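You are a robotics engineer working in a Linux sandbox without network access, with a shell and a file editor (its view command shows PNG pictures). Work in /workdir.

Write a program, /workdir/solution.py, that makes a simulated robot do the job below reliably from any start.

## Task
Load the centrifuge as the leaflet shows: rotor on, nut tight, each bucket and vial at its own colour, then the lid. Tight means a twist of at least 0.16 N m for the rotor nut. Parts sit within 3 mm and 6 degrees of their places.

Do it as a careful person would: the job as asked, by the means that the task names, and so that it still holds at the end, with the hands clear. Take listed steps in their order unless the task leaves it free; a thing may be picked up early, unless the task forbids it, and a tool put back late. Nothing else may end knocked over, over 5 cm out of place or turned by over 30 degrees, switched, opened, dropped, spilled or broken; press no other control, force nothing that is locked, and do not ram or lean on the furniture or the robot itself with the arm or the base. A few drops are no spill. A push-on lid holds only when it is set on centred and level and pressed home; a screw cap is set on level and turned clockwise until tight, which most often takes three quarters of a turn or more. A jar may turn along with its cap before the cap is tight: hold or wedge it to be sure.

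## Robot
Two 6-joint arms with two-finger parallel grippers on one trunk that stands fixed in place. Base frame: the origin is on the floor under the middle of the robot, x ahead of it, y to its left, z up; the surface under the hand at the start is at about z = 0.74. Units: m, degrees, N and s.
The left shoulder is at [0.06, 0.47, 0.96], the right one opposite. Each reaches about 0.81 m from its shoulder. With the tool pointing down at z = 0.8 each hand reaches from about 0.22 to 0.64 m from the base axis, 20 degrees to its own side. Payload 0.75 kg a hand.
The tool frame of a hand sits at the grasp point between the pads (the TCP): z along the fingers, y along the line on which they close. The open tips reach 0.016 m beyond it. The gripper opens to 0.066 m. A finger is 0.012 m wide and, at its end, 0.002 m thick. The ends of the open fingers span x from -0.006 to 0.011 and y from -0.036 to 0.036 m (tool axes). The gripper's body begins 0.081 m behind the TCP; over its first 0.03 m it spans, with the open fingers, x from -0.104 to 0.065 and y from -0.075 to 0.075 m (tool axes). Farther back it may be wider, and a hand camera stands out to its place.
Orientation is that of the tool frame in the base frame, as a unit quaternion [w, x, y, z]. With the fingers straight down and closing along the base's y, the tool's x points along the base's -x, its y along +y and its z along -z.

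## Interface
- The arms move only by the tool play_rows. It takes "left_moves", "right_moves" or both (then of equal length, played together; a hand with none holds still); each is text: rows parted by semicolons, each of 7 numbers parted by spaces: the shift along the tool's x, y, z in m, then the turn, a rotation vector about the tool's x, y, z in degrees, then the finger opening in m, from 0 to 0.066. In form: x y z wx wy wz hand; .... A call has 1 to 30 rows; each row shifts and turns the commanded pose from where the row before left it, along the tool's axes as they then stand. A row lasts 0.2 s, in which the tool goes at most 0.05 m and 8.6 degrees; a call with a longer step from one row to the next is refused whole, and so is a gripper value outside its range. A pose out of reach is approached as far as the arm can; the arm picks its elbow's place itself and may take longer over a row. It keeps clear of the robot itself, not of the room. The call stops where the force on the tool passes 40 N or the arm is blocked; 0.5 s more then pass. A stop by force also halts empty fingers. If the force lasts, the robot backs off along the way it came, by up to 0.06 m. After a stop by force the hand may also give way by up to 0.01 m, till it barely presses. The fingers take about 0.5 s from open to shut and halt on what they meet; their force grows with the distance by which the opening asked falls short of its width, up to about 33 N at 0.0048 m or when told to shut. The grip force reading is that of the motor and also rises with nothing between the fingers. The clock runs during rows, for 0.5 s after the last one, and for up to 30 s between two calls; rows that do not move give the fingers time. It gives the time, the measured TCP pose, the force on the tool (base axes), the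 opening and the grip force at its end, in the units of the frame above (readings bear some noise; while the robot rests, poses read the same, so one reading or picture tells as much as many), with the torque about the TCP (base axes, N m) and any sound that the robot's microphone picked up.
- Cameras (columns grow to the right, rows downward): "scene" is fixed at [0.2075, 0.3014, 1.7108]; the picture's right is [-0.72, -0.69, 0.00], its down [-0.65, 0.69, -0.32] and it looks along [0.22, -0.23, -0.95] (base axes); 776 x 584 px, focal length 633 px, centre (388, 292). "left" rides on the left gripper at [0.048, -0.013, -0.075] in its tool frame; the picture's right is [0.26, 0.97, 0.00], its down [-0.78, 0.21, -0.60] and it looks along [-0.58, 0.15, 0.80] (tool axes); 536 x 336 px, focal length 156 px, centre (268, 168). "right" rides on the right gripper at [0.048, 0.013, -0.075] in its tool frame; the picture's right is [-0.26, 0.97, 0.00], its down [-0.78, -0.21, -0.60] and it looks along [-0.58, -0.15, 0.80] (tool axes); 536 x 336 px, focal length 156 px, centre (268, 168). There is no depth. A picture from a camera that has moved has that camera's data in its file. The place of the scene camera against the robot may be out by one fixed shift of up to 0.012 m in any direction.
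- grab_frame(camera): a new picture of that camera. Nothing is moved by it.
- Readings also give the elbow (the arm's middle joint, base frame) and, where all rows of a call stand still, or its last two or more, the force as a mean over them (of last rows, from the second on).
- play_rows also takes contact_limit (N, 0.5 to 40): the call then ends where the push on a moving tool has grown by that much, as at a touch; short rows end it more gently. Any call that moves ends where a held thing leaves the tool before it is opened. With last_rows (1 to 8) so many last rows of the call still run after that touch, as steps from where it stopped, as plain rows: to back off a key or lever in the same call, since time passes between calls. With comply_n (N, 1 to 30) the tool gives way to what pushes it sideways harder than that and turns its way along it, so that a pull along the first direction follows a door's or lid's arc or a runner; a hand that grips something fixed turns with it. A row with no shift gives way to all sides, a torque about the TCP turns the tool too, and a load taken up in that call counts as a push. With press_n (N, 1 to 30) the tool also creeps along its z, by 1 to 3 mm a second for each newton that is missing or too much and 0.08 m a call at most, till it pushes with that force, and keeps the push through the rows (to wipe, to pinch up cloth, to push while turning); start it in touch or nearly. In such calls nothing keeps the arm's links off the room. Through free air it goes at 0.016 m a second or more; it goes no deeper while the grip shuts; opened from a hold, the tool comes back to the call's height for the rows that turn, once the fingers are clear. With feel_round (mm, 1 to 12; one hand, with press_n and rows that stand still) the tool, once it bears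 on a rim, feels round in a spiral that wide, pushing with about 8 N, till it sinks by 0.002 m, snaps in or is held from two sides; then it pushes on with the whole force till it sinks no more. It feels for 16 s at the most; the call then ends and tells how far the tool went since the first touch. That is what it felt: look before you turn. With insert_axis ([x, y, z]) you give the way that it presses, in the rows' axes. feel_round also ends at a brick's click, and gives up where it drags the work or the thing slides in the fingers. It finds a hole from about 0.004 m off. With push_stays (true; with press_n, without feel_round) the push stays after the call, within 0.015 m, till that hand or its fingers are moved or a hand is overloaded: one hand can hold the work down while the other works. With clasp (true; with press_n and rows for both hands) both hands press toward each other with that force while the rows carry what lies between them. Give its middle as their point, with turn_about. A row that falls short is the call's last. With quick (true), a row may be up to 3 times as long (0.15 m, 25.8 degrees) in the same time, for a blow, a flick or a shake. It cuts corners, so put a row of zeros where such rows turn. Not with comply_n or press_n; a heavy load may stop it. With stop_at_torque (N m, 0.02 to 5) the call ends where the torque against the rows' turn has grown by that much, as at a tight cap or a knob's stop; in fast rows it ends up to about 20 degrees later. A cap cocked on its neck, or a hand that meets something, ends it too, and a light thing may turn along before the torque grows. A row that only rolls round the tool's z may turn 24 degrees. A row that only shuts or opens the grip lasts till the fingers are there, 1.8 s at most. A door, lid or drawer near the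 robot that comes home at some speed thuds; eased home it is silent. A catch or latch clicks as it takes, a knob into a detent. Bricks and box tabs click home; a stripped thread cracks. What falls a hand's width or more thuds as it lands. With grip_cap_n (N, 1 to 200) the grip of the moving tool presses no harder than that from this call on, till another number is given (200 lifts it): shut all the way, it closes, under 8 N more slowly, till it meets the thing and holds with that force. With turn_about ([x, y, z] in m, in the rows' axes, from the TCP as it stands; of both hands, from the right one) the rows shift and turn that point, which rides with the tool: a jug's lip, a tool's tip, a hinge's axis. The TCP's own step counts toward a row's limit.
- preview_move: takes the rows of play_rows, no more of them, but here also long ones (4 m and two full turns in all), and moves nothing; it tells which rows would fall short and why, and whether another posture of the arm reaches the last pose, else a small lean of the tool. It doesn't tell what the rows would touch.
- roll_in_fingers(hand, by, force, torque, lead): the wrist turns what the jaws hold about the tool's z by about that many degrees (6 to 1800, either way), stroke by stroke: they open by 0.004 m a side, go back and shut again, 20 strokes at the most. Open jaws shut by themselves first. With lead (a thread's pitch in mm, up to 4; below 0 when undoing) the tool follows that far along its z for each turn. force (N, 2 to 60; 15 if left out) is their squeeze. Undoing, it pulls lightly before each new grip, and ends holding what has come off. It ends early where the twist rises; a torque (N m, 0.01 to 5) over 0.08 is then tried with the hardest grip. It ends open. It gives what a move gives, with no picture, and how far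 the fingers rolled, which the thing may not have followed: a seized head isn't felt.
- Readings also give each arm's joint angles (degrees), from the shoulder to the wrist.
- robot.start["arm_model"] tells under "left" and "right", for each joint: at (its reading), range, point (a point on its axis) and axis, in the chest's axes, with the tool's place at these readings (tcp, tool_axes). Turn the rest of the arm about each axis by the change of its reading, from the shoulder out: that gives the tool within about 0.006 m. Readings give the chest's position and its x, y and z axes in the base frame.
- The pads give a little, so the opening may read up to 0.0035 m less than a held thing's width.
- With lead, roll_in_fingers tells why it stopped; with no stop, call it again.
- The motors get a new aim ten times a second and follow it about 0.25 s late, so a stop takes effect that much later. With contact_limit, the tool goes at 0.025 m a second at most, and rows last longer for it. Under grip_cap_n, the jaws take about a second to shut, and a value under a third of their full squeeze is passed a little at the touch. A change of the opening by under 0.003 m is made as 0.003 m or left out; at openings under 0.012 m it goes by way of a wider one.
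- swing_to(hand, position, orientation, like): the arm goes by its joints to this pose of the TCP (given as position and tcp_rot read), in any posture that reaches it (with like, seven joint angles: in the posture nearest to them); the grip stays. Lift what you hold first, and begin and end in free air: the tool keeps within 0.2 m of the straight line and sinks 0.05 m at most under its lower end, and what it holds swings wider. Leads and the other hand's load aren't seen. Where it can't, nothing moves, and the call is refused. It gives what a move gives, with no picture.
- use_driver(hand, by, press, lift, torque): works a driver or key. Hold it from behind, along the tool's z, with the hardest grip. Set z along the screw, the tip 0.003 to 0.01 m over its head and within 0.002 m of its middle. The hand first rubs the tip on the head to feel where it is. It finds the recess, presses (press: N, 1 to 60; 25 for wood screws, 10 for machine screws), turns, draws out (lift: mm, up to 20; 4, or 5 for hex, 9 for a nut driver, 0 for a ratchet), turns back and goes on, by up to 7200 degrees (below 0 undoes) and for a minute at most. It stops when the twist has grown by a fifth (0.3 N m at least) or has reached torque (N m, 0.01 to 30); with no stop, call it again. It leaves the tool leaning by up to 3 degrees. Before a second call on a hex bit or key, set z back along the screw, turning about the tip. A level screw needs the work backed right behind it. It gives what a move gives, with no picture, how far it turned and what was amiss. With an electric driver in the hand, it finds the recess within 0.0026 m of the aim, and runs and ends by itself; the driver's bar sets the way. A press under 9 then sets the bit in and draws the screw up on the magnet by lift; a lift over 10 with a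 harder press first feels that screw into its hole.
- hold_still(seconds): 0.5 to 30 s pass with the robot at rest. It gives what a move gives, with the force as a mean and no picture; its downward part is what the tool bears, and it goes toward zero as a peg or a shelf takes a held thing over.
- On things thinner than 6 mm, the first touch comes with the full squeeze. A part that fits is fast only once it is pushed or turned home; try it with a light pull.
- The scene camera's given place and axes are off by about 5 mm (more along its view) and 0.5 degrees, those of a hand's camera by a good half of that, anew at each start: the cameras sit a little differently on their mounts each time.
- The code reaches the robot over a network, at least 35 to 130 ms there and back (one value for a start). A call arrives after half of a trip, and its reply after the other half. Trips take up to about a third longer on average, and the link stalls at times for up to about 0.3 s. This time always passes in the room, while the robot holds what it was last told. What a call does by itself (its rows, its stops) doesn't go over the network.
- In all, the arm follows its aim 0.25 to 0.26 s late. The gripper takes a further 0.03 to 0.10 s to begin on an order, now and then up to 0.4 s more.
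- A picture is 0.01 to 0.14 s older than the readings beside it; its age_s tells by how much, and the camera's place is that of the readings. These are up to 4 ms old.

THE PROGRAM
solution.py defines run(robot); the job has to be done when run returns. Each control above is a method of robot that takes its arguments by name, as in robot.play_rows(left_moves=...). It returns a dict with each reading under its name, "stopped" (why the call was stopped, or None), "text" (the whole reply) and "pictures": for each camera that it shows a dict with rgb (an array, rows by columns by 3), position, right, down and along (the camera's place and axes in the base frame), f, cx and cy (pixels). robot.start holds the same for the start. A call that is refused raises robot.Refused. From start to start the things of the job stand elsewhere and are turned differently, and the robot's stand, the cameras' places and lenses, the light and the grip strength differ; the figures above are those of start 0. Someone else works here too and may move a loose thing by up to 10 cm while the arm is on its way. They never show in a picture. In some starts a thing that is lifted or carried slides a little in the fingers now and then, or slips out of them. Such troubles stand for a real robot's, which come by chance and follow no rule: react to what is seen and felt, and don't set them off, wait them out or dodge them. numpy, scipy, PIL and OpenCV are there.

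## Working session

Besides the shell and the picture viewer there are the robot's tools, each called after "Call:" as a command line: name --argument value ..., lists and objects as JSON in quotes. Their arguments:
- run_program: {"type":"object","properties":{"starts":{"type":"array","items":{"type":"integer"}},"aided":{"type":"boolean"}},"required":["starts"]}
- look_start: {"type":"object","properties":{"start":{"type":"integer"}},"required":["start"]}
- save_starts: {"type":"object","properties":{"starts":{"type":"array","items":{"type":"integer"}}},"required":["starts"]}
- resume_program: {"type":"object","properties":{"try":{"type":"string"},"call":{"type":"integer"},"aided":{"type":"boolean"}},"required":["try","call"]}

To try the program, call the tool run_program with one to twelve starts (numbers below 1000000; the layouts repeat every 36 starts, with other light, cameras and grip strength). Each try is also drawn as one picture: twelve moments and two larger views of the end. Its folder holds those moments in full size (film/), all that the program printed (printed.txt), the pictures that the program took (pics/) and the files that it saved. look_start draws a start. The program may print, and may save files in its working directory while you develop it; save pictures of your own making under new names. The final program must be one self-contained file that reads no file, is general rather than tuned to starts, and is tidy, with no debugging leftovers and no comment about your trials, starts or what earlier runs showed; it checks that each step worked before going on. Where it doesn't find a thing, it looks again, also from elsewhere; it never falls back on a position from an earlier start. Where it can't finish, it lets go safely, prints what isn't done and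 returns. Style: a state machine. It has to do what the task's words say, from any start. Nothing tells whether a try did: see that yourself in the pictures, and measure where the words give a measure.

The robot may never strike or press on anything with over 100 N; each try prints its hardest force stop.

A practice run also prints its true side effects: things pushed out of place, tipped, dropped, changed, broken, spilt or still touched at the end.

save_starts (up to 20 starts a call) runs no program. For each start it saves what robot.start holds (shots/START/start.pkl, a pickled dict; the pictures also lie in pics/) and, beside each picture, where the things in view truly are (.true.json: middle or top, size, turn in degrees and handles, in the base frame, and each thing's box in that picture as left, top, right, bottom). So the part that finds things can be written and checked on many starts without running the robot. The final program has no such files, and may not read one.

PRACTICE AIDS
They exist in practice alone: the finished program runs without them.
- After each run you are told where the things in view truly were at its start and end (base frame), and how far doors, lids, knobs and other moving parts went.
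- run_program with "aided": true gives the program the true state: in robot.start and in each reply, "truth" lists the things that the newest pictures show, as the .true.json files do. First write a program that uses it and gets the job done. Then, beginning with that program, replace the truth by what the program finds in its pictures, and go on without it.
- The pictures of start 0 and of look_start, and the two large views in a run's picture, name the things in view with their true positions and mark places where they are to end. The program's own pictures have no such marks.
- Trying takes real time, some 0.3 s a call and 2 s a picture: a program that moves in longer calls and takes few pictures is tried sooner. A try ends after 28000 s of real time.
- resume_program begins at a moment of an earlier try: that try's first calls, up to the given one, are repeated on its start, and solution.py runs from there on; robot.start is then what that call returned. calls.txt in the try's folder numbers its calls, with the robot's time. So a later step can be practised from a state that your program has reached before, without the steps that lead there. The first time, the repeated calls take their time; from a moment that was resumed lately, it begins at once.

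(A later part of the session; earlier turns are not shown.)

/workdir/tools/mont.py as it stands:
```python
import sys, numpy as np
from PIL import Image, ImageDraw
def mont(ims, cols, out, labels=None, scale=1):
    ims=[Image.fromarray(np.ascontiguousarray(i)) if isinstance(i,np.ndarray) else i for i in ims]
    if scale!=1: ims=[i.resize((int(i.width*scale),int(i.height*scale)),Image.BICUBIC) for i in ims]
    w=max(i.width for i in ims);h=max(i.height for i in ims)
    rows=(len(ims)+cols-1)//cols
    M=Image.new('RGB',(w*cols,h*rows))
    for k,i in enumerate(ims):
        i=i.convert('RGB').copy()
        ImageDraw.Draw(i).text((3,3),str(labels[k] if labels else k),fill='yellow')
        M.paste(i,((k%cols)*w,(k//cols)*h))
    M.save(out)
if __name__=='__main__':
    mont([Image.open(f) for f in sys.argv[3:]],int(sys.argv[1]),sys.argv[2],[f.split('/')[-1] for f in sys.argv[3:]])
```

View /workdir/view/b.png

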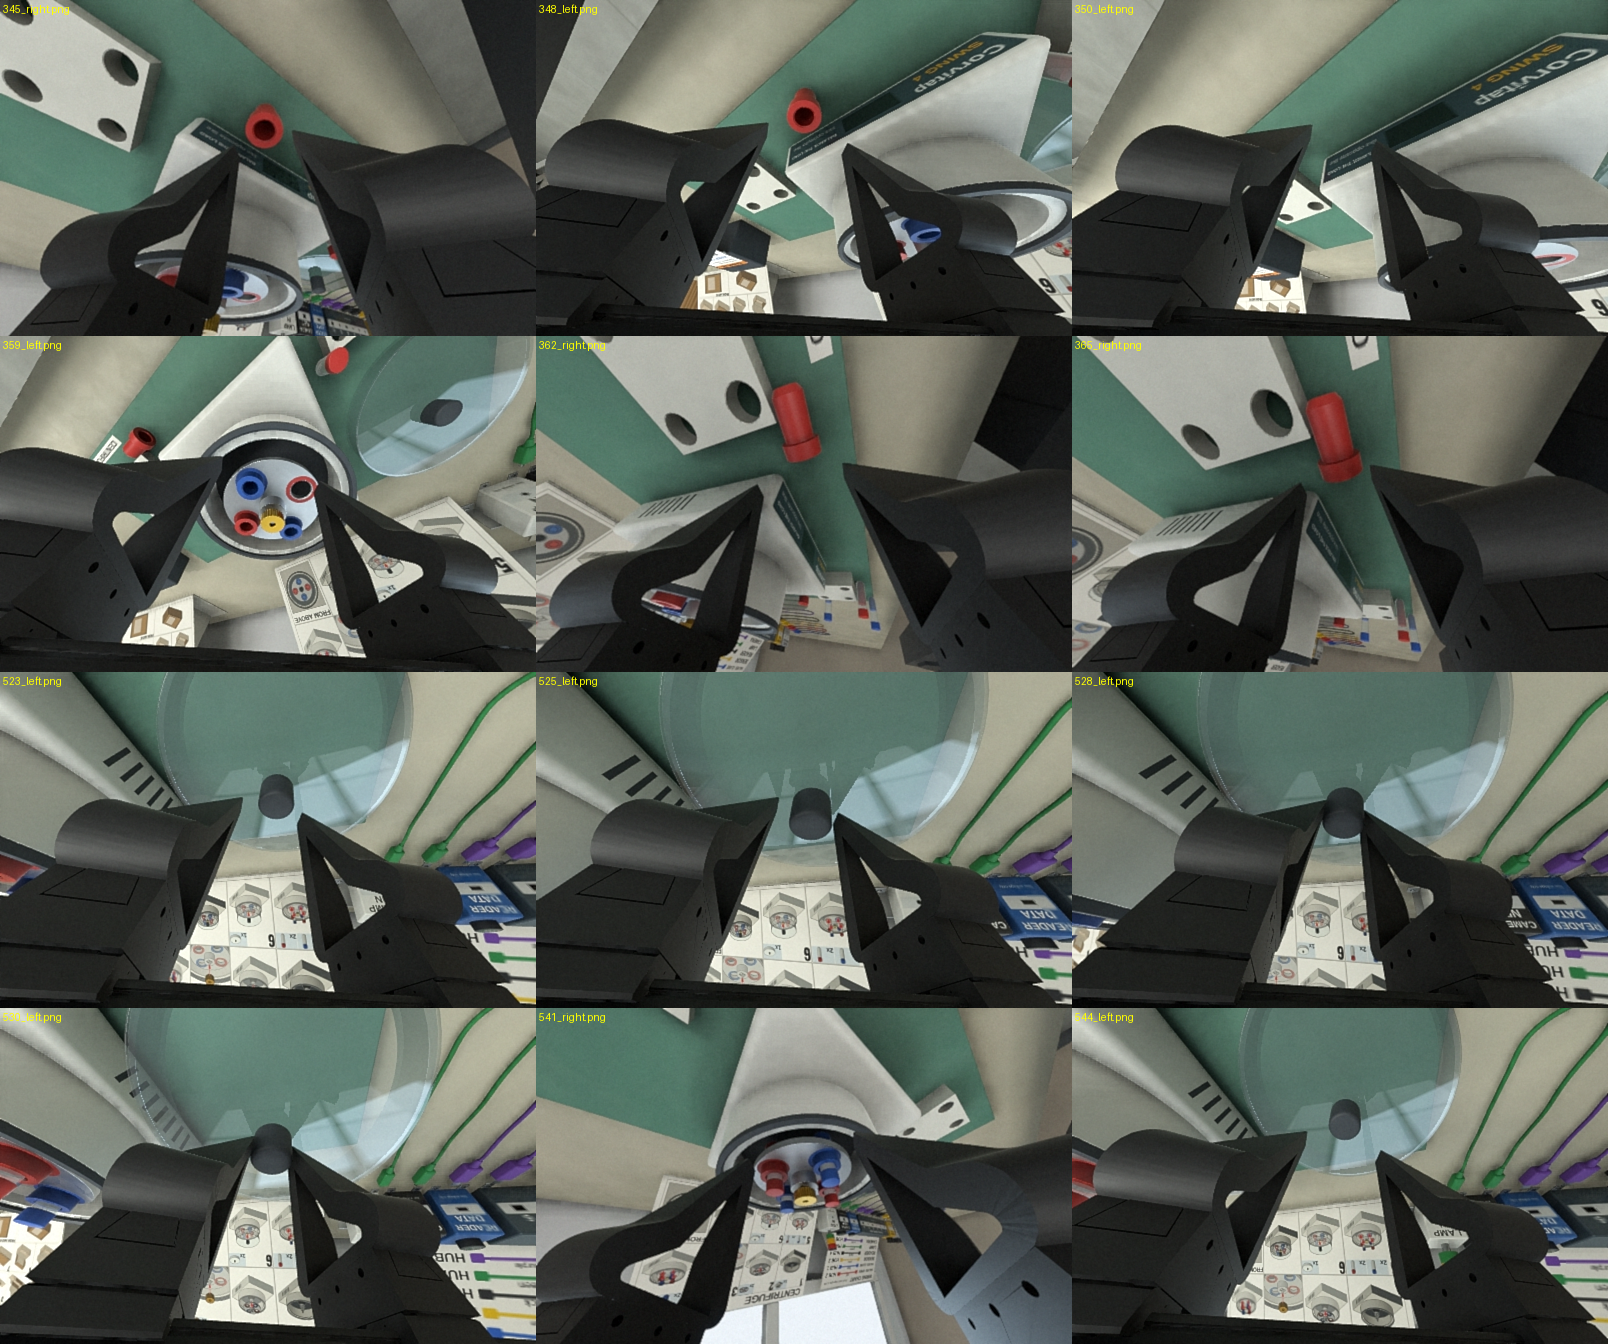

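Call:
run_program --starts '[780,781,782,783,784,785,786,787,788,789,790,791]'

```text
start 780: the program ran to its end; ended at 746 s after 462 calls; force stops 0; side effects: none; picture: runs/050_start780/film.png
truly, at the start (base frame, m): white centrifuge middle [0.498, 0.055, 0.814], turned -92.0 degrees; rotor middle [0.606, -0.151, 0.762], turned 29.0 degrees; red bucket middle [0.441, -0.103, 0.773], turned 88.0 degrees; red vial middle [0.418, 0.206, 0.78], turned 88.0 degrees; red bucket middle [0.32, -0.131, 0.773], turned 132.0 degrees; red vial middle [0.346, 0.237, 0.78], turned -155.0 degrees; blue bucket middle [0.406, -0.28, 0.753], turned 8.0 degrees; blue vial middle [0.341, 0.301, 0.78], turned -49.0 degrees; blue bucket middle [0.379, -0.101, 0.773], turned 88.0 degrees; blue vial middle [0.42, 0.258, 0.78], turned 88.0 degrees; centrifuge lid middle [0.55, 0.265, 0.778], turned 88.0 degrees; rotor nut middle [0.359, 0.344, 0.758], turned -32.0 degrees; green kit board middle [0.476, 0.056, 0.758], turned -92.0 degrees; sample label middle [0.536, -0.335, 0.815], turned -90.0 degrees; label feeder middle [0.571, -0.335, 0.777], turned -90.0 degrees; green lead middle [0.589, 0.445, 0.743]
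truly, at the end (base frame, m): white centrifuge middle [0.498, 0.055, 0.814], turned -92.0 degrees; rotor middle [0.51, 0.055, 0.854], turned 89.0 degrees; red bucket middle [0.511, 0.096, 0.839], turned 67.0 degrees; red vial middle [0.511, 0.015, 0.85], turned 78.0 degrees; red bucket middle [0.51, 0.015, 0.839], turned 113.0 degrees; red vial middle [0.512, 0.096, 0.85], turned -155.0 degrees; blue bucket middle [0.471, 0.056, 0.839], turned -146.0 degrees; blue vial middle [0.472, 0.056, 0.85], turned -58.0 degrees; blue bucket middle [0.55, 0.054, 0.839], turned 139.0 degrees; blue vial middle [0.55, 0.055, 0.85], turned 59.0 degrees; centrifuge lid middle [0.512, 0.053, 0.883], turned 68.0 degrees; rotor nut middle [0.511, 0.055, 0.874], turned -3.0 degrees; brown mailer left front ear middle [0.318, -0.505, 0.741], turned to -0.0 degrees (shut 90.0, open 0.0); brown mailer left inner wall middle [0.415, -0.431, 0.741], turned to 0.0 degrees (shut 90.0, open 0.0); brown mailer left wall top middle [0.415, -0.465, 0.741], turned to 0.0 degrees (shut 90.0, open 0.0); brown mailer left outer wall middle [0.415, -0.5, 0.741], turned to 0.0 degrees (shut 90.0, open 0.0)
truly, parts that move: brown mailer left front ear turns from 90 (shut) to 0 (open) degrees: -0 at the start, -0 to -0 on the way, -0 at the end; brown mailer left wall top turns from 90 (shut) to 0 (open) degrees: 0 at the start, 0 to 0 on the way, 0 at the end; brown mailer left inner wall turns from 90 (shut) to 0 (open) degrees: 0 at the start, 0 to 0 on the way, 0 at the end; brown mailer left outer wall turns from 90 (shut) to 0 (open) degrees: 0 at the start, 0 to 0 on the way, 0 at the end; brown mailer front wall turns from 90 (shut) to 0 (open) degrees: 0 at the start, 0 to 0 on the way, 0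 at the end; brown mailer right outer wall turns from 90 (shut) to 0 (open) degrees: 0 at the start, 0 to 0 on the way, 0 at the end

start 781: the program ran to its end; ended at 767 s after 493 calls; force stops 0; side effects: none; picture: runs/050_start781/film.png
truly, at the start (base frame, m): white centrifuge middle [0.473, 0.062, 0.814], turned -91.0 degrees; rotor middle [0.592, -0.116, 0.762], turned -3.0 degrees; red bucket middle [0.418, -0.097, 0.773], turned 89.0 degrees; red vial middle [0.391, 0.212, 0.78], turned 89.0 degrees; red bucket middle [0.383, -0.223, 0.773], turned -80.0 degrees; red vial middle [0.28, 0.205, 0.77], turned 40.0 degrees; blue bucket middle [0.417, -0.162, 0.773], turned 89.0 degrees; blue vial middle [0.31, 0.31, 0.78], turned 170.0 degrees; blue bucket middle [0.356, -0.096, 0.773], turned 89.0 degrees; blue vial middle [0.392, 0.264, 0.78], turned 89.0 degrees; centrifuge lid middle [0.522, 0.272, 0.778], turned 89.0 degrees; rotor nut middle [0.365, 0.327, 0.758], turned 120.0 degrees; green kit board middle [0.451, 0.062, 0.758], turned -91.0 degrees; sample label middle [0.536, -0.335, 0.815], turned -90.0 degrees; label feeder middle [0.571, -0.335, 0.777], turned -90.0 degrees; brown mailer left inner wall middle [0.415, -0.431, 0.741], turned to 0.0 degrees (shut 90.0, open 0.0)
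truly, at the end (base frame, m): white centrifuge middle [0.473, 0.062, 0.814], turned -91.0 degrees; rotor middle [0.486, 0.062, 0.854], turned 89.0 degrees; red bucket middle [0.485, 0.022, 0.839], turned 107.0 degrees; red vial middle [0.485, 0.022, 0.85], turned 93.0 degrees; red bucket middle [0.486, 0.102, 0.839], turned -55.0 degrees; red vial middle [0.487, 0.102, 0.85], turned 50.0 degrees; blue bucket middle [0.446, 0.063, 0.839], turned 70.0 degrees; blue vial middle [0.446, 0.064, 0.85], turned 149.0 degrees; blue bucket middle [0.526, 0.062, 0.839], turned 129.0 degrees; blue vial middle [0.526, 0.062, 0.85], turned 99.0 degrees; centrifuge lid middle [0.487, 0.062, 0.883], turned 68.0 degrees; rotor nut middle [0.486, 0.062, 0.874], turned 69.0 degrees; brown mailer left front ear middle [0.318, -0.505, 0.741], turned to -0.0 degrees (shut 90.0, open 0.0); brown mailer left wall top middle [0.415, -0.465, 0.741], turned to 0.0 degrees (shut 90.0, open 0.0); brown mailer left inner wall middle [0.415, -0.431, 0.741], turned to 0.0 degrees (shut 90.0, open 0.0); brown mailer left outer wall middle [0.415, -0.5, 0.741], turned to 0.0 degrees (shut 90.0, open 0.0)
truly, parts that move: brown mailer left inner wall turns from 90 (shut) to 0 (open) degrees: 0 at the start, 0 to 0 on the way, 0 at the end; brown mailer left front ear turns from 90 (shut) to 0 (open) degrees: -0 at the start, -0 to -0 on the way, -0 at the end; brown mailer left wall top turns from 90 (shut) to 0 (open) degrees: 0 at the start, 0 to 0 on the way, 0 at the end; brown mailer left outer wall turns from 90 (shut) to 0 (open) degrees: 0 at the start, 0 to 0 on the way, 0 at the end; brown mailer front wall turns from 90 (shut) to 0 (open) degrees: 0 at the start, 0 to 0 on the way,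 0 at the end; brown mailer left back ear turns from 90 (shut) to 0 (open) degrees: 0 at the start, 0 to 0 on the way, 0 at the end

start 782: the program ran to its end; ended at 833 s after 490 calls; force stops 0; side effects: none; picture: runs/050_start782/film.png
truly, at the start (base frame, m): white centrifuge middle [0.518, 0.091, 0.814], turned -91.0 degrees; rotor middle [0.582, -0.11, 0.762], turned -56.0 degrees; red bucket middle [0.464, -0.069, 0.773], turned 89.0 degrees; red vial middle [0.43, 0.216, 0.78], turned 20.0 degrees; red bucket middle [0.289, -0.161, 0.753], turned 95.0 degrees; red vial middle [0.341, 0.236, 0.78], turned 107.0 degrees; blue bucket middle [0.464, -0.134, 0.773], turned 89.0 degrees; blue vial middle [0.386, 0.292, 0.78], turned 89.0 degrees; blue bucket middle [0.34, -0.035, 0.773], turned -178.0 degrees; blue vial middle [0.436, 0.291, 0.78], turned 89.0 degrees; centrifuge lid middle [0.566, 0.301, 0.778], turned 89.0 degrees; rotor nut middle [0.446, 0.352, 0.758], turned -56.0 degrees; green kit board middle [0.496, 0.091, 0.758], turned -91.0 degrees; sample label middle [0.536, -0.335, 0.815], turned -90.0 degrees
truly, at the end (base frame, m): white centrifuge middle [0.518, 0.091, 0.814], turned -91.0 degrees; rotor middle [0.531, 0.091, 0.854], turned -88.0 degrees; red bucket middle [0.532, 0.051, 0.839], turned 21.0 degrees; red vial middle [0.532, 0.052, 0.85], turned 10.0 degrees; red bucket middle [0.53, 0.13, 0.839], turned -108.0 degrees; red vial middle [0.53, 0.13, 0.85], turned 106.0 degrees; blue bucket middle [0.49, 0.09, 0.839], turned 9.0 degrees; blue vial middle [0.491, 0.09, 0.85], turned 80.0 degrees; blue bucket middle [0.571, 0.092, 0.839], turned -135.0 degrees; blue vial middle [0.571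, 0.093, 0.85], turned 59.0 degrees; centrifuge lid middle [0.532, 0.09, 0.883], turned 69.0 degrees; rotor nut middle [0.531, 0.091, 0.874], turned -86.0 degrees; brown mailer left front ear middle [0.318, -0.505, 0.741], turned to -0.0 degrees (shut 90.0, open 0.0); brown mailer left wall top middle [0.415, -0.465, 0.741], turned to 0.0 degrees (shut 90.0, open 0.0); brown mailer left inner wall middle [0.415, -0.431, 0.741], turned to 0.0 degrees (shut 90.0, open 0.0); brown mailer left outer wall middle [0.415, -0.5, 0.741], turned to 0.0 degrees (shut 90.0, open 0.0)
truly, parts that move: brown mailer left front ear turns from 90 (shut) to 0 (open) degrees: -0 at the start, -0 to -0 on the way, -0 at the end; brown mailer left wall top turns from 90 (shut) to 0 (open) degrees: 0 at the start, 0 to 0 on the way, 0 at the end; brown mailer left inner wall turns from 90 (shut) to 0 (open) degrees: 0 at the start, 0 to 0 on the way, 0 at the end; brown mailer left outer wall turns from 90 (shut) to 0 (open) degrees: 0 at the start, 0 to 0 on the way, 0 at the end; brown mailer front wall turns from 90 (shut) to 0 (open) degrees: 0 at the start, 0 to 0 on the way, 0 at the end; brown mailer right outer wall turns from 90 (shut) to 0 (open) degrees: 0 at the start, 0 to 0 on the way, 0 at the end

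start 783: the program ran to its end; ended at 852 s after 509 calls; force stops 2, the hardest at 41 N; side effects: none; picture: runs/050_start783/film.png
truly, at the start (base frame, m): white centrifuge middle [0.522, 0.114, 0.814], turned -96.0 degrees; rotor middle [0.565, -0.092, 0.762], turned -61.0 degrees; red bucket middle [0.452, -0.039, 0.773], turned 84.0 degrees; red vial middle [0.387, 0.245, 0.78], turned 171.0 degrees; red bucket middle [0.328, -0.134, 0.773], turned -4.0 degrees; red vial middle [0.33, 0.305, 0.748], turned 81.0 degrees; blue bucket middle [0.402, -0.144, 0.773], turned -164.0 degrees; blue vial middle [0.375, 0.363, 0.78], turned 66.0 degrees; blue bucket middle [0.314, 0.017, 0.763], turned 44.0 degrees; blue vial middle [0.46, 0.322, 0.78], turned 84.0 degrees; centrifuge lid middle [0.591, 0.319, 0.778], turned 84.0 degrees; rotor nut middle [0.418, 0.402, 0.758], turned -36.0 degrees; green kit board middle [0.5, 0.116, 0.758], turned -96.0 degrees; sample label middle [0.536, -0.285, 0.815], turned -90.0 degrees
truly, at the end (base frame, m): white centrifuge middle [0.523, 0.114, 0.814], turned -96.0 degrees; rotor middle [0.535, 0.113, 0.854], turned -97.0 degrees; red bucket middle [0.531, 0.073, 0.839], turned 23.0 degrees; red vial middle [0.53, 0.072, 0.85], turned 158.0 degrees; red bucket middle [0.541, 0.152, 0.839], turned 15.0 degrees; red vial middle [0.542, 0.152, 0.85], turned 98.0 degrees; blue bucket middle [0.496, 0.117, 0.839], turned -131.0 degrees; blue vial middle [0.496, 0.117, 0.85], turned 46.0 degrees; blue bucket middle [0.574, 0.107, 0.839], turned 85.0 degrees; blue vial middle [0.574, 0.108, 0.85], turned 52.0 degrees; centrifuge lid middle [0.537, 0.113, 0.883], turned 63.0 degrees; rotor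 nut middle [0.535, 0.112, 0.874], turned -107.0 degrees; brown mailer left front ear middle [0.318, -0.455, 0.741], turned to -0.0 degrees (shut 90.0, open 0.0); brown mailer left outer wall middle [0.415, -0.45, 0.741], turned to 0.0 degrees (shut 90.0, open 0.0); brown mailer left wall top middle [0.415, -0.415, 0.741], turned to 0.0 degrees (shut 90.0, open 0.0); brown mailer front wall middle [0.317, -0.59, 0.741], turned to 0.0 degrees (shut 90.0, open 0.0)
truly, parts that move: brown mailer left front ear turns from 90 (shut) to 0 (open) degrees: -0 at the start, -0 to -0 on the way, -0 at the end; brown mailer left outer wall turns from 90 (shut) to 0 (open) degrees: 0 at the start, 0 to 0 on the way, 0 at the end; brown mailer left wall top turns from 90 (shut) to 0 (open) degrees: 0 at the start, 0 to 0 on the way, 0 at the end; brown mailer front wall turns from 90 (shut) to 0 (open) degrees: 0 at the start, 0 to 0 on the way, 0 at the end; brown mailer left inner wall turns from 90 (shut) to 0 (open) degrees: 0 at the start, 0 to 0 on the way, 0 at the end; brown mailer back wall turns from 90 (shut) to 0 (open) degrees: -0 at the start, -0 to -0 on the way, -0 at the end; brown mailer left lid wing turns from 90 (shut) to 0 (open) degrees: 0 at the start, 0 to 0 on the way, 0 at the end; brown mailer left back ear turns from 90 (shut) to 0 (open) degrees: 0 at the start, 0 to 0 on the way, 0 at the end

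start 784: the program ran to its end; ended at 787 s after 481 calls; force stops 0; side effects: none; picture: runs/050_start784/film.png
truly, at the start (base frame, m): white centrifuge middle [0.472, 0.051, 0.814], turned -91.0 degrees; rotor middle [0.534, -0.15, 0.762], turned -56.0 degrees; red bucket middle [0.417, -0.109, 0.773], turned 89.0 degrees; red vial middle [0.389, 0.2, 0.78], turned 89.0 degrees; red bucket middle [0.335, -0.216, 0.773], turned 62.0 degrees; red vial middle [0.311, 0.188, 0.78], turned -46.0 degrees; blue bucket middle [0.392, -0.231, 0.773], turned 131.0 degrees; blue vial middle [0.34, 0.252, 0.78], turned 89.0 degrees; blue bucket middle [0.355, -0.108, 0.773], turned 89.0 degrees; blue vial middle [0.436, 0.222, 0.78], turned -129.0 degrees; centrifuge lid middle [0.602, 0.295, 0.776], turned 10.0 degrees; rotor nut middle [0.377, 0.314, 0.758], turned 89.0 degrees; green kit board middle [0.449, 0.051, 0.758], turned -91.0 degrees; sample label middle [0.536, -0.335, 0.815], turned -90.0 degrees; green lead middle [0.589, 0.445, 0.743]; label feeder middle [0.571, -0.335, 0.777], turned -90.0 degrees
truly, at the end (base frame, m): white centrifuge middle [0.472, 0.051, 0.814], turned -91.0 degrees; rotor middle [0.484, 0.05, 0.854], turned -92.0 degrees; red bucket middle [0.484, 0.01, 0.839], turned 89.0 degrees; red vial middle [0.484, 0.01, 0.85], turned 90.0 degrees; red bucket middle [0.485, 0.09, 0.839], turned 73.0 degrees; red vial middle [0.486, 0.09, 0.85], turned -36.0 degrees; blue bucket middle [0.445, 0.051, 0.839], turned -148.0 degrees; blue vial middle [0.445, 0.051, 0.85], turned 79.0 degrees; blue bucket middle [0.525, 0.049, 0.839], turned 136.0 degrees; blue vial middle [0.525, 0.049, 0.85], turned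 -138.0 degrees; centrifuge lid middle [0.486, 0.05, 0.883], turned -40.0 degrees; rotor nut middle [0.484, 0.05, 0.874], turned 109.0 degrees; brown mailer left front ear middle [0.318, -0.505, 0.741], turned to -0.0 degrees (shut 90.0, open 0.0); brown mailer left wall top middle [0.415, -0.465, 0.741], turned to 0.0 degrees (shut 90.0, open 0.0); brown mailer left outer wall middle [0.415, -0.5, 0.741], turned to 0.0 degrees (shut 90.0, open 0.0); brown mailer left inner wall middle [0.415, -0.431, 0.741], turned to 0.0 degrees (shut 90.0, open 0.0)
truly, parts that move: brown mailer left front ear turns from 90 (shut) to 0 (open) degrees: -0 at the start, -0 to -0 on the way, -0 at the end; brown mailer left wall top turns from 90 (shut) to 0 (open) degrees: 0 at the start, 0 to 0 on the way, 0 at the end; brown mailer left inner wall turns from 90 (shut) to 0 (open) degrees: 0 at the start, 0 to 0 on the way, 0 at the end; brown mailer left outer wall turns from 90 (shut) to 0 (open) degrees: 0 at the start, 0 to 0 on the way, 0 at the end; brown mailer front wall turns from 90 (shut) to 0 (open) degrees: 0 at the start, 0 to 0 on the way, 0 at the end

start 785: the program ran to its end; ended at 842 s after 504 calls; force stops 0; side effects: none; picture: runs/050_start785/film.png
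truly, at the start (base frame, m): white centrifuge middle [0.479, -0.137, 0.814], turned -88.0 degrees; rotor middle [0.55, -0.335, 0.762], turned -53.0 degrees; red bucket middle [0.431, -0.299, 0.773], turned 92.0 degrees; red vial middle [0.391, 0.008, 0.78], turned 92.0 degrees; red bucket middle [0.263, -0.345, 0.753], turned -76.0 degrees; red vial middle [0.295, 0.0, 0.78], turned -77.0 degrees; blue bucket middle [0.433, -0.364, 0.773], turned 92.0 degrees; blue vial middle [0.367, 0.123, 0.78], turned 120.0 degrees; blue bucket middle [0.365, -0.268, 0.773], turned -177.0 degrees; blue vial middle [0.389, 0.06, 0.78], turned 92.0 degrees; centrifuge lid middle [0.53, 0.096, 0.778], turned -15.0 degrees; rotor nut middle [0.359, 0.168, 0.752], turned -6.0 degrees; green kit board middle [0.457, -0.138, 0.758], turned -88.0 degrees; sample label middle [0.536, -0.535, 0.815], turned -90.0 degrees; green lead middle [0.589, 0.245, 0.743]; label feeder middle [0.571, -0.535, 0.777], turned -90.0 degrees
truly, at the end (base frame, m): white centrifuge middle [0.479, -0.137, 0.814], turned -88.0 degrees; rotor middle [0.492, -0.137, 0.854], turned -89.0 degrees; red bucket middle [0.491, -0.097, 0.839], turned 124.0 degrees; red vial middle [0.493, -0.177, 0.85], turned 69.0 degrees; red bucket middle [0.493, -0.177, 0.839], turned 97.0 degrees; red vial middle [0.492, -0.097, 0.85], turned -108.0 degrees; blue bucket middle [0.532, -0.136, 0.839], turned 111.0 degrees; blue vial middle [0.453, -0.139, 0.85], turned 97.0 degrees; blue bucket middle [0.452, -0.138, 0.839], turned -168.0 degrees; blue vial middle [0.533, -0.136, 0.85], turned 61.0 degrees; centrifuge lid middle [0.493, -0.136, 0.883], turned -45.0 degrees; rotor nut middle [0.492, -0.137, 0.874],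 turned -111.0 degrees; sample label middle [0.536, -0.535, 0.815], turned -90.0 degrees; brown mailer left inner wall middle [0.415, -0.631, 0.741], turned to 0.0 degrees (shut 90.0, open 0.0); brown mailer left wall top middle [0.415, -0.665, 0.741], turned to 0.0 degrees (shut 90.0, open 0.0); label feeder middle [0.571, -0.535, 0.777], turned -90.0 degrees
truly, parts that move: brown mailer left inner wall turns from 90 (shut) to 0 (open) degrees: 0 at the start, 0 to 0 on the way, 0 at the end; brown mailer left wall top turns from 90 (shut) to 0 (open) degrees: 0 at the start, 0 to 0 on the way, 0 at the end; brown mailer left front ear turns from 90 (shut) to 0 (open) degrees: -0 at the start, -0 to -0 on the way, -0 at the end; brown mailer left outer wall turns from 90 (shut) to 0 (open) degrees: 0 at the start, 0 to 0 on the way, 0 at the end; brown mailer front wall turns from 90 (shut) to 0 (open) degrees: 0 at the start, 0 to 0 on the way, 0 at the end

start 786: the program ran to its end; ended at 767 s after 496 calls; force stops 0; side effects: none; picture: runs/050_start786/film.png
truly, at the start (base frame, m): white centrifuge middle [0.527, 0.11, 0.814], turned -90.0 degrees; rotor middle [0.6, -0.077, 0.762], turned -170.0 degrees; red bucket middle [0.475, -0.051, 0.773], turned 90.0 degrees; red vial middle [0.442, 0.257, 0.78], turned 90.0 degrees; red bucket middle [0.366, -0.169, 0.773], turned -46.0 degrees; red vial middle [0.392, 0.257, 0.78], turned 90.0 degrees; blue bucket middle [0.464, -0.155, 0.773], turned -135.0 degrees; blue vial middle [0.35, 0.314, 0.78], turned 150.0 degrees; blue bucket middle [0.365, -0.035, 0.773], turned 65.0 degrees; blue vial middle [0.442, 0.309, 0.78], turned 90.0 degrees; centrifuge lid middle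 [0.589, 0.34, 0.778], turned -152.0 degrees; rotor nut middle [0.416, 0.39, 0.758], turned -163.0 degrees; green kit board middle [0.505, 0.109, 0.758], turned -90.0 degrees
truly, at the end (base frame, m): white centrifuge middle [0.527, 0.11, 0.814], turned -90.0 degrees; rotor middle [0.54, 0.11, 0.854], turned -90.0 degrees; red bucket middle [0.54, 0.07, 0.839], turned 43.0 degrees; red vial middle [0.54, 0.07, 0.85], turned 89.0 degrees; red bucket middle [0.541, 0.149, 0.839], turned -11.0 degrees; red vial middle [0.541, 0.149, 0.85], turned 90.0 degrees; blue bucket middle [0.501, 0.11, 0.839], turned -122.0 degrees; blue vial middle [0.502, 0.11, 0.85], turned 140.0 degrees; blue bucket middle [0.58, 0.111, 0.839], turned 102.0 degrees; blue vial middle [0.58, 0.111, 0.85], turned 90.0 degrees; centrifuge lid middle [0.541, 0.11, 0.883], turned -162.0 degrees; rotor nut middle [0.54, 0.11, 0.874], turned 136.0 degrees; brown mailer left front ear middle [0.368, -0.455, 0.741], turned to -0.0 degrees (shut 90.0, open 0.0); brown mailer front wall middle [0.367, -0.59, 0.741], turned to 0.0 degrees (shut 90.0, open 0.0); brown mailer left outer wall middle [0.465, -0.45, 0.741], turned to 0.0 degrees (shut 90.0, open 0.0); brown mailer left inner wall middle [0.465, -0.381, 0.741], turned to 0.0 degrees (shut 90.0, open 0.0)
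truly, parts that move: brown mailer left front ear turns from 90 (shut) to 0 (open) degrees: -0 at the start, -0 to -0 on the way, -0 at the end; brown mailer front wall turns from 90 (shut) to 0 (open) degrees: 0 at the start, 0 to 0 on the way, 0 at the end; brown mailer left outer wall turns from 90 (shut) to 0 (open) degrees: 0 at the start, 0 to 0 on the way, 0 at the end; brown mailer left inner wall turns from 90 (shut) to 0 (open) degrees: 0 at the start, 0 to 0 on the way, 0 at the end; brown mailer left wall top turns from 90 (shut) to 0 (open) degrees: 0 at the start, 0 to 0 on the way, 0 at the end; brown mailer right outer wall turns from 90 (shut) to 0 (open) degrees: 0 at the start, 0 to 0 on the way, 0 at the end; brown mailer right inner wall turns from 90 (shut) to 0 (open) degrees: 0 at the start, 0 to 0 on the way, 0 at the end; brown mailer left back ear turns from 90 (shut) to 0 (open) degrees: 0 at the start, 0 to 0 on the way, 0 at the end

start 787: the program ran to its end; ended at 778 s after 449 calls; force stops 0; side effects: none; picture: runs/050_start787/film.png
truly, at the start (base frame, m): white centrifuge middle [0.489, -0.151, 0.814], turned -89.0 degrees; rotor middle [0.575, -0.377, 0.762], turned 79.0 degrees; red bucket middle [0.471, -0.325, 0.773], turned -22.0 degrees; red vial middle [0.403, -0.004, 0.78], turned 91.0 degrees; red bucket middle [0.421, -0.444, 0.773], turned -15.0 degrees; red vial middle [0.334, -0.038, 0.78], turned -72.0 degrees; blue bucket middle [0.438, -0.377, 0.773], turned 91.0 degrees; blue vial middle [0.309, 0.078, 0.78], turned -36.0 degrees; blue bucket middle [0.327, -0.324, 0.773], turned 134.0 degrees; blue vial middle [0.403, 0.048, 0.78], turned 91.0 degrees; centrifuge lid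 middle [0.601, 0.081, 0.777], turned -19.0 degrees; rotor nut middle [0.354, 0.113, 0.758], turned -99.0 degrees; green kit board middle [0.466, -0.151, 0.758], turned -89.0 degrees; green lead middle [0.589, 0.245, 0.743]; sample label middle [0.536, -0.535, 0.815], turned -90.0 degrees
truly, at the end (base frame, m): white centrifuge middle [0.489, -0.151, 0.814], turned -90.0 degrees; rotor middle [0.502, -0.151, 0.854], turned 91.0 degrees; red bucket middle [0.502, -0.11, 0.839], turned 10.0 degrees; red vial middle [0.502, -0.11, 0.85], turned 82.0 degrees; red bucket middle [0.503, -0.19, 0.839], turned 35.0 degrees; red vial middle [0.503, -0.19, 0.85], turned -102.0 degrees; blue bucket middle [0.543, -0.151, 0.839], turned 102.0 degrees; blue vial middle [0.543, -0.151, 0.85], turned -67.0 degrees; blue bucket middle [0.463, -0.151, 0.839], turned 145.0 degrees; blue vial middle [0.463, -0.15, 0.85], turned 71.0 degrees; centrifuge lid middle [0.503, -0.151, 0.883], turned -80.0 degrees; rotor nut middle [0.502, -0.151, 0.874], turned 178.0 degrees; sample label middle [0.536, -0.535, 0.815], turned -90.0 degrees; brown mailer left inner wall middle [0.415, -0.631, 0.741], turned to 0.0 degrees (shut 90.0, open 0.0); label feeder middle [0.571, -0.535, 0.777], turned -90.0 degrees; brown mailer left wall top middle [0.415, -0.665, 0.741], turned to 0.0 degrees (shut 90.0, open 0.0)
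truly, parts that move: brown mailer left inner wall turns from 90 (shut) to 0 (open) degrees: 0 at the start, 0 to 0 on the way, 0 at the end; brown mailer left wall top turns from 90 (shut) to 0 (open) degrees: 0 at the start, 0 to 0 on the way, 0 at the end; brown mailer left back ear turns from 90 (shut) to 0 (open) degrees: 0 at the start, 0 to 0 on the way, 0 at the end

start 788: the program ran to its end; ended at 816 s after 479 calls; force stops 0; side effects: none; picture: runs/050_start788/film.png
truly, at the start (base frame, m): white centrifuge middle [0.523, -0.048, 0.814], turned -89.0 degrees; rotor middle [0.591, -0.247, 0.762], turned -54.0 degrees; red bucket middle [0.473, -0.208, 0.773], turned 91.0 degrees; red vial middle [0.437, 0.1, 0.78], turned 91.0 degrees; red bucket middle [0.413, -0.32, 0.773], turned 91.0 degrees; red vial middle [0.352, 0.088, 0.78], turned 0.0 degrees; blue bucket middle [0.473, -0.273, 0.773], turned 91.0 degrees; blue vial middle [0.272, 0.132, 0.77], turned -3.0 degrees; blue bucket middle [0.366, -0.207, 0.773], turned -160.0 degrees; blue vial middle [0.437, 0.152, 0.78], turned 91.0 degrees; centrifuge lid middle [0.609, 0.198, 0.778], turned -176.0 degrees; rotor nut middle [0.441, 0.242, 0.758], turned 126.0 degrees; sample label middle [0.536, -0.435, 0.815], turned -90.0 degrees; green kit board middle [0.501, -0.048, 0.758], turned -89.0 degrees; label feeder middle [0.571, -0.435, 0.777], turned -90.0 degrees; brown mailer left inner wall middle [0.415, -0.531, 0.741], turned to 0.0 degrees (shut 90.0, open 0.0)
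truly, at the end (base frame, m): white centrifuge middle [0.523, -0.048, 0.814], turned -89.0 degrees; rotor middle [0.536, -0.048, 0.854], turned -90.0 degrees; red bucket middle [0.536, -0.008, 0.839], turned 91.0 degrees; red vial middle [0.537, -0.087, 0.85], turned 91.0 degrees; red bucket middle [0.536, -0.087, 0.839], turned 112.0 degrees; red vial middle [0.537, -0.007, 0.85], turned -18.0 degrees; blue bucket middle [0.575, -0.048, 0.839], turned 42.0 degrees; blue vial middle [0.575, -0.049, 0.85], turned -33.0 degrees; blue bucket middle [0.495, -0.048, 0.839], turned -163.0 degrees; blue vial middle [0.494, -0.047, 0.85], turned 0.0 degrees; centrifuge lid middle [0.535, -0.047, 0.883], turned 114.0 degrees; rotor nut middle [0.536, -0.048, 0.874], turned -145.0 degrees; sample label middle [0.536, -0.435, 0.815], turned -90.0 degrees; brown mailer left inner wall middle [0.415, -0.531, 0.741], turned to 0.0 degrees (shut 90.0, open 0.0); brown mailer left front ear middle [0.318, -0.605, 0.741], turned to -0.0 degrees (shut 90.0, open 0.0); brown mailer left wall top middle [0.415, -0.565, 0.741], turned to 0.0 degrees (shut 90.0, open 0.0)
truly, parts that move: brown mailer left inner wall turns from 90 (shut) to 0 (open) degrees: 0 at the start, 0 to 0 on the way, 0 at the end; brown mailer left front ear turns from 90 (shut) to 0 (open) degrees: -0 at the start, -0 to -0 on the way, -0 at the end; brown mailer left wall top turns from 90 (shut) to 0 (open) degrees: 0 at the start, 0 to 0 on the way, 0 at the end; brown mailer front wall turns from 90 (shut) to 0 (open) degrees: 0 at the start, 0 to 0 on the way, 0 at the end; brown mailer left outer wall turns from 90 (shut) to 0 (open) degrees: 0 at the start, 0 to 0 on the way, 0 at the end

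start 789: the program ran to its end; ended at 944 s after 583 calls; force stops 0; side effects: none; picture: runs/050_start789/film.png
truly, at the start (base frame, m): white centrifuge middle [0.517, -0.026, 0.814], turned -89.0 degrees; rotor middle [0.586, -0.225, 0.762], turned -54.0 degrees; red bucket middle [0.467, -0.187, 0.773], turned 91.0 degrees; red vial middle [0.431, 0.121, 0.78], turned 91.0 degrees; red bucket middle [0.412, -0.287, 0.773], turned -54.0 degrees; red vial middle [0.302, 0.153, 0.748], turned -96.0 degrees; blue bucket middle [0.468, -0.252, 0.773], turned 91.0 degrees; blue vial middle [0.322, 0.238, 0.77], turned -160.0 degrees; blue bucket middle [0.368, -0.181, 0.773], turned 93.0 degrees; blue vial middle [0.397, 0.209, 0.78], turned -27.0 degrees; centrifuge lid middle [0.56, 0.185, 0.778], turned 91.0 degrees; rotor nut middle [0.409, 0.261, 0.758], turned 97.0 degrees; green kit board middle [0.495, -0.027, 0.758], turned -89.0 degrees; sample label middle [0.536, -0.435, 0.815], turned -90.0 degrees
truly, at the end (base frame, m): white centrifuge middle [0.517, -0.026, 0.814], turned -89.0 degrees; rotor middle [0.53, -0.027, 0.854], turned -90.0 degrees; red bucket middle [0.53, -0.067, 0.839], turned 101.0 degrees; red vial middle [0.532, 0.013, 0.85], turned 111.0 degrees; red bucket middle [0.531, 0.013, 0.839], turned -11.0 degrees; red vial middle [0.53, -0.067, 0.85], turned 68.0 degrees; blue bucket middle [0.57, -0.026, 0.839], turned 0.0 degrees; blue vial middle [0.57, -0.025, 0.85], turned 169.0 degrees; blue bucket middle [0.49, -0.027, 0.839], turned 80.0 degrees; blue vial middle [0.491, -0.027, 0.85], turned -7.0 degrees; centrifuge lid middle [0.531, -0.027, 0.883], turned 91.0 degrees; rotor nut middle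 [0.53, -0.026, 0.874], turned 176.0 degrees; sample label middle [0.536, -0.435, 0.815], turned -90.0 degrees; brown mailer left inner wall middle [0.415, -0.531, 0.741], turned to 0.0 degrees (shut 90.0, open 0.0); brown mailer left front ear middle [0.318, -0.605, 0.741], turned to -0.0 degrees (shut 90.0, open 0.0); brown mailer left wall top middle [0.415, -0.565, 0.741], turned to 0.0 degrees (shut 90.0, open 0.0)
truly, parts that move: brown mailer left inner wall turns from 90 (shut) to 0 (open) degrees: 0 at the start, 0 to 0 on the way, 0 at the end; brown mailer left front ear turns from 90 (shut) to 0 (open) degrees: -0 at the start, -0 to -0 on the way, -0 at the end; brown mailer left wall top turns from 90 (shut) to 0 (open) degrees: 0 at the start, 0 to 0 on the way, 0 at the end; brown mailer front wall turns from 90 (shut) to 0 (open) degrees: 0 at the start, 0 to 0 on the way, 0 at the end; brown mailer left outer wall turns from 90 (shut) to 0 (open) degrees: 0 at the start, 0 to 0 on the way, 0 at the end; brown mailer left back ear turns from 90 (shut) to 0 (open) degrees: 0 at the start, 0 to 0 on the way, 0 at the end

start 790: the program ran to its end; ended at 966 s after 605 calls; force stops 0; side effects: none; picture: runs/050_start790/film.png
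truly, at the start (base frame, m): white centrifuge middle [0.52, -0.009, 0.814], turned -89.0 degrees; rotor middle [0.59, -0.207, 0.762], turned -54.0 degrees; red bucket middle [0.471, -0.17, 0.773], turned 91.0 degrees; red vial middle [0.432, 0.137, 0.78], turned 91.0 degrees; red bucket middle [0.427, -0.267, 0.773], turned 87.0 degrees; red vial middle [0.338, 0.113, 0.78], turned 49.0 degrees; blue bucket middle [0.461, -0.349, 0.753], turned -120.0 degrees; blue vial middle [0.334, 0.216, 0.78], turned 151.0 degrees; blue bucket middle [0.345, -0.189, 0.773], turned 26.0 degrees; blue vial middle [0.431, 0.189, 0.78], turned 91.0 degrees; centrifuge lid middle [0.56, 0.203, 0.778], turned 91.0 degrees; rotor nut middle [0.416, 0.251, 0.758], turned 91.0 degrees; green kit board middle [0.497, -0.009, 0.758], turned -89.0 degrees; sample label middle [0.536, -0.435, 0.815], turned -90.0 degrees
truly, at the end (base frame, m): white centrifuge middle [0.52, -0.009, 0.814], turned -89.0 degrees; rotor middle [0.533, -0.009, 0.854], turned -88.0 degrees; red bucket middle [0.535, -0.049, 0.839], turned 94.0 degrees; red vial middle [0.532, 0.032, 0.85], turned 92.0 degrees; red bucket middle [0.531, 0.032, 0.839], turned 127.0 degrees; red vial middle [0.535, -0.049, 0.85], turned 29.0 degrees; blue bucket middle [0.493, -0.01, 0.839], turned -20.0 degrees; blue vial middle [0.492, -0.01, 0.85], turned 171.0 degrees; blue bucket middle [0.573, -0.006, 0.839], turned -83.0 degrees; blue vial middle [0.574, -0.006, 0.85], turned 13.0 degrees; centrifuge lid middle [0.534, -0.009, 0.883], turned 71.0 degrees; rotor nut middle [0.533, -0.008, 0.874], turned 151.0 degrees; sample label middle [0.536, -0.435, 0.815], turned -90.0 degrees; brown mailer left inner wall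 middle [0.415, -0.531, 0.741], turned to 0.0 degrees (shut 90.0, open 0.0); brown mailer left front ear middle [0.318, -0.605, 0.741], turned to -0.0 degrees (shut 90.0, open 0.0); brown mailer left wall top middle [0.415, -0.565, 0.741], turned to 0.0 degrees (shut 90.0, open 0.0)
truly, parts that move: brown mailer left inner wall turns from 90 (shut) to 0 (open) degrees: 0 at the start, 0 to 0 on the way, 0 at the end; brown mailer left front ear turns from 90 (shut) to 0 (open) degrees: -0 at the start, -0 to -0 on the way, -0 at the end; brown mailer left wall top turns from 90 (shut) to 0 (open) degrees: 0 at the start, 0 to 0 on the way, 0 at the end; brown mailer front wall turns from 90 (shut) to 0 (open) degrees: 0 at the start, 0 to 0 on the way, 0 at the end; brown mailer left outer wall turns from 90 (shut) to 0 (open) degrees: 0 at the start, 0 to 0 on the way, 0 at the end

start 791: the program ran to its end; ended at 772 s after 480 calls; force stops 0; side effects: none; picture: runs/050_start791/film.png
truly, at the start (base frame, m): white centrifuge middle [0.519, 0.151, 0.814], turned -91.0 degrees; rotor middle [0.57, -0.062, 0.762], turned -18.0 degrees; red bucket middle [0.464, -0.009, 0.773], turned 89.0 degrees; red vial middle [0.436, 0.3, 0.78], turned 89.0 degrees; red bucket middle [0.433, -0.145, 0.773], turned -75.0 degrees; red vial middle [0.326, 0.298, 0.77], turned -130.0 degrees; blue bucket middle [0.463, -0.074, 0.773], turned 89.0 degrees; blue vial middle [0.353, 0.343, 0.78], turned 54.0 degrees; blue bucket middle [0.373, 0.016, 0.773], turned -55.0 degrees; blue vial middle [0.437, 0.352, 0.78], turned 89.0 degrees; centrifuge lid middle [0.585, 0.375, 0.778], turned -109.0 degrees; rotor nut middle [0.329, 0.442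, 0.75], turned -79.0 degrees; green kit board middle [0.496, 0.151, 0.758], turned -91.0 degrees; sample label middle [0.586, -0.235, 0.815], turned -90.0 degrees
truly, at the end (base frame, m): white centrifuge middle [0.519, 0.15, 0.814], turned -91.0 degrees; rotor middle [0.531, 0.151, 0.854], turned 89.0 degrees; red bucket middle [0.531, 0.111, 0.839], turned 28.0 degrees; red vial middle [0.531, 0.111, 0.85], turned 51.0 degrees; red bucket middle [0.532, 0.191, 0.839], turned -66.0 degrees; red vial middle [0.533, 0.191, 0.85], turned -129.0 degrees; blue bucket middle [0.491, 0.151, 0.839], turned 110.0 degrees; blue vial middle [0.491, 0.151, 0.85], turned 44.0 degrees; blue bucket middle [0.571, 0.15, 0.839], turned -36.0 degrees; blue vial middle [0.57, 0.15, 0.85], turned 79.0 degrees; centrifuge lid middle [0.533, 0.15, 0.883], turned -132.0 degrees; rotor nut middle [0.532, 0.15, 0.874], turned 114.0 degrees; brown mailer left front ear middle [0.368, -0.405, 0.741], turned to -0.0 degrees (shut 90.0, open 0.0); brown mailer front wall middle [0.367, -0.54, 0.741], turned to 0.0 degrees (shut 90.0, open 0.0); brown mailer middle [0.465, -0.54, 0.741], turned -90.0 degrees; brown mailer left outer wall middle [0.465, -0.4, 0.741], turned to 0.0 degrees (shut 90.0, open 0.0)
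truly, parts that move: brown mailer left front ear turns from 90 (shut) to 0 (open) degrees: -0 at the start, -0 to -0 on the way, -0 at the end; brown mailer front wall turns from 90 (shut) to 0 (open) degrees: 0 at the start, 0 to 0 on the way, 0 at the end; brown mailer left outer wall turns from 90 (shut) to 0 (open) degrees: 0 at the start, 0 to 0 on the way, 0 at the end; brown mailer left inner wall turns from 90 (shut) to 0 (open) degrees: 0 at the start, 0 to 0 on the way, 0 at the end; brown mailer left back ear turns from 90 (shut) to 0 (open) degrees: 0 at the start, 0 to 0 on the way, 0 at the end; brown mailer left wall top turns from 90 (shut) to 0 (open) degrees: 0 at the start, 0 to 0 on the way, 0 at the end; brown mailer back wall turns from 90 (shut) to 0 (open) degrees: -0 at the start, -0 to -0 on the way, -0 at the end
```

```bash
cd /workdir && cmp solution.py solution_050.py && cmp solution.py runs/050_start791/solution.py; for d in runs/050_start7*; do echo "== $d swings $(grep swing_to $d/calls.txt | awk '{print $1"@"$2}' | tr '\n' ' ') scenes $(ls $d/pics | grep scene.png | cut -c1-3 | tr '\n' ' ')"; cat $d/printed.txt | head; done; grep -v -E "play_rows$|grab_frame$|swing_to$" runs/050_start783/calls.txt | head
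```

```text
== runs/050_start780 swings 1@1.5 2@3.2 200@392.3 201@394.2  scenes 000 003 238 
== runs/050_start781 swings 1@1.5 2@3.2 222@389.4 223@391.1  scenes 000 003 261 
== runs/050_start782 swings 1@1.7 2@3.7 224@450.0 225@451.8  scenes 000 003 263 
== runs/050_start783 swings 1@1.5 2@3.4 38@88.7 39@90.5 213@434.7 214@436.5  scenes 000 003 050 248 
== runs/050_start784 swings 1@1.6 2@3.4 212@406.6 213@408.4  scenes 000 003 252 
== runs/050_start785 swings 1@2.0 2@3.3 203@415.2 204@416.9 471@793.2 472@794.0  scenes 000 003 240 519 
== runs/050_start786 swings 1@1.5 2@3.4 227@406.0 228@407.8 463@716.5 464@717.3  scenes 000 003 266 512 
== runs/050_start787 swings 1@2.2 2@3.7 47@91.9 48@93.8 59@122.1 60@123.0 214@450.3 215@452.3  scenes 000 003 060 076 254 
== runs/050_start788 swings 1@1.8 2@3.3 237@469.1 238@471.0  scenes 000 003 277 
== runs/050_start789 swings 1@1.9 2@3.7 271@454.9 272@456.7  scenes 000 003 313 
== runs/050_start790 swings 1@2.0 2@3.7 315@498.9 316@500.8  scenes 000 003 359 
== runs/050_start791 swings 1@1.2 2@3.5 217@426.3 218@428.0  scenes 000 003 255 
```

```bash
cd /workdir/runs && last(){ ls 050_start$1/pics | grep png | awk -F_ -v n=$2 '$1<n' | tail -$3 | sed "s|^|050_start$1/pics/|"; }; nxt(){ ls 050_start$1/pics | grep png | grep -v scene | awk -F_ -v n=$2 '$1>n' | head -$3 | sed "s|^|050_start$1/pics/|"; }
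python /workdir/tools/mont.py 3 /workdir/view/b.png $(last 783 50 4) $(nxt 783 50 2) $(last 787 60 2) $(nxt 787 60 1) $(last 787 76 2) $(nxt 787 76 1)
python /workdir/tools/mont.py 3 /workdir/view/c.png $(last 785 519 4) $(nxt 785 519 2) $(last 786 512 4) $(nxt 786 512 2)
for x in "783 22,42" "787 36,62" "785 460,474" "786 452,466"; do set -- $x; echo $1 $(sed -n "$2p" 050_start$1/calls.txt | awk '{printf "%s:%s%s ",$1,$2,substr($4,1,1)}'); done
```

```text
783 22:46.3g 23:48.3p 24:48.4g 25:54.0p 26:54.0g 27:55.3p 28:55.4g 29:57.1p 30:57.2g 31:59.3p 32:61.3p 33:61.3g 34:68.1p 35:72.5p 36:72.5g 37:87.0p 38:88.7s 39:90.5s 40:90.5g 41:103.6p 42:103.6g
787 36:66.5g 37:68.7p 38:70.7p 39:70.8g 40:76.3p 41:76.4g 42:80.8p 43:80.9g 44:82.2p 45:84.5p 46:90.1p 47:91.9s 48:93.8s 49:93.9g 50:100.8p 51:101.0g 52:106.2p 53:106.3g 54:110.7p 55:110.8g 56:112.4p 57:114.6p 58:120.3p 59:122.1s 60:123.0s 61:123.2g 62:131.3p
785 460:774.5p 461:775.4p 462:776.6p 463:776.6g 464:778.6p 465:778.7g 466:781.0p 467:781.9p 468:783.5p 469:785.8p 470:791.4p 471:793.2s 472:794.0s 473:794.0g 474:802.4p
786 452:699.9g 453:701.6p 454:701.6g 455:704.3p 456:704.3g 457:705.6p 458:707.6p 459:707.6g 460:708.9p 461:711.1p 462:715.7p 463:716.5s 464:717.3s 465:717.4g 466:726.8p
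```

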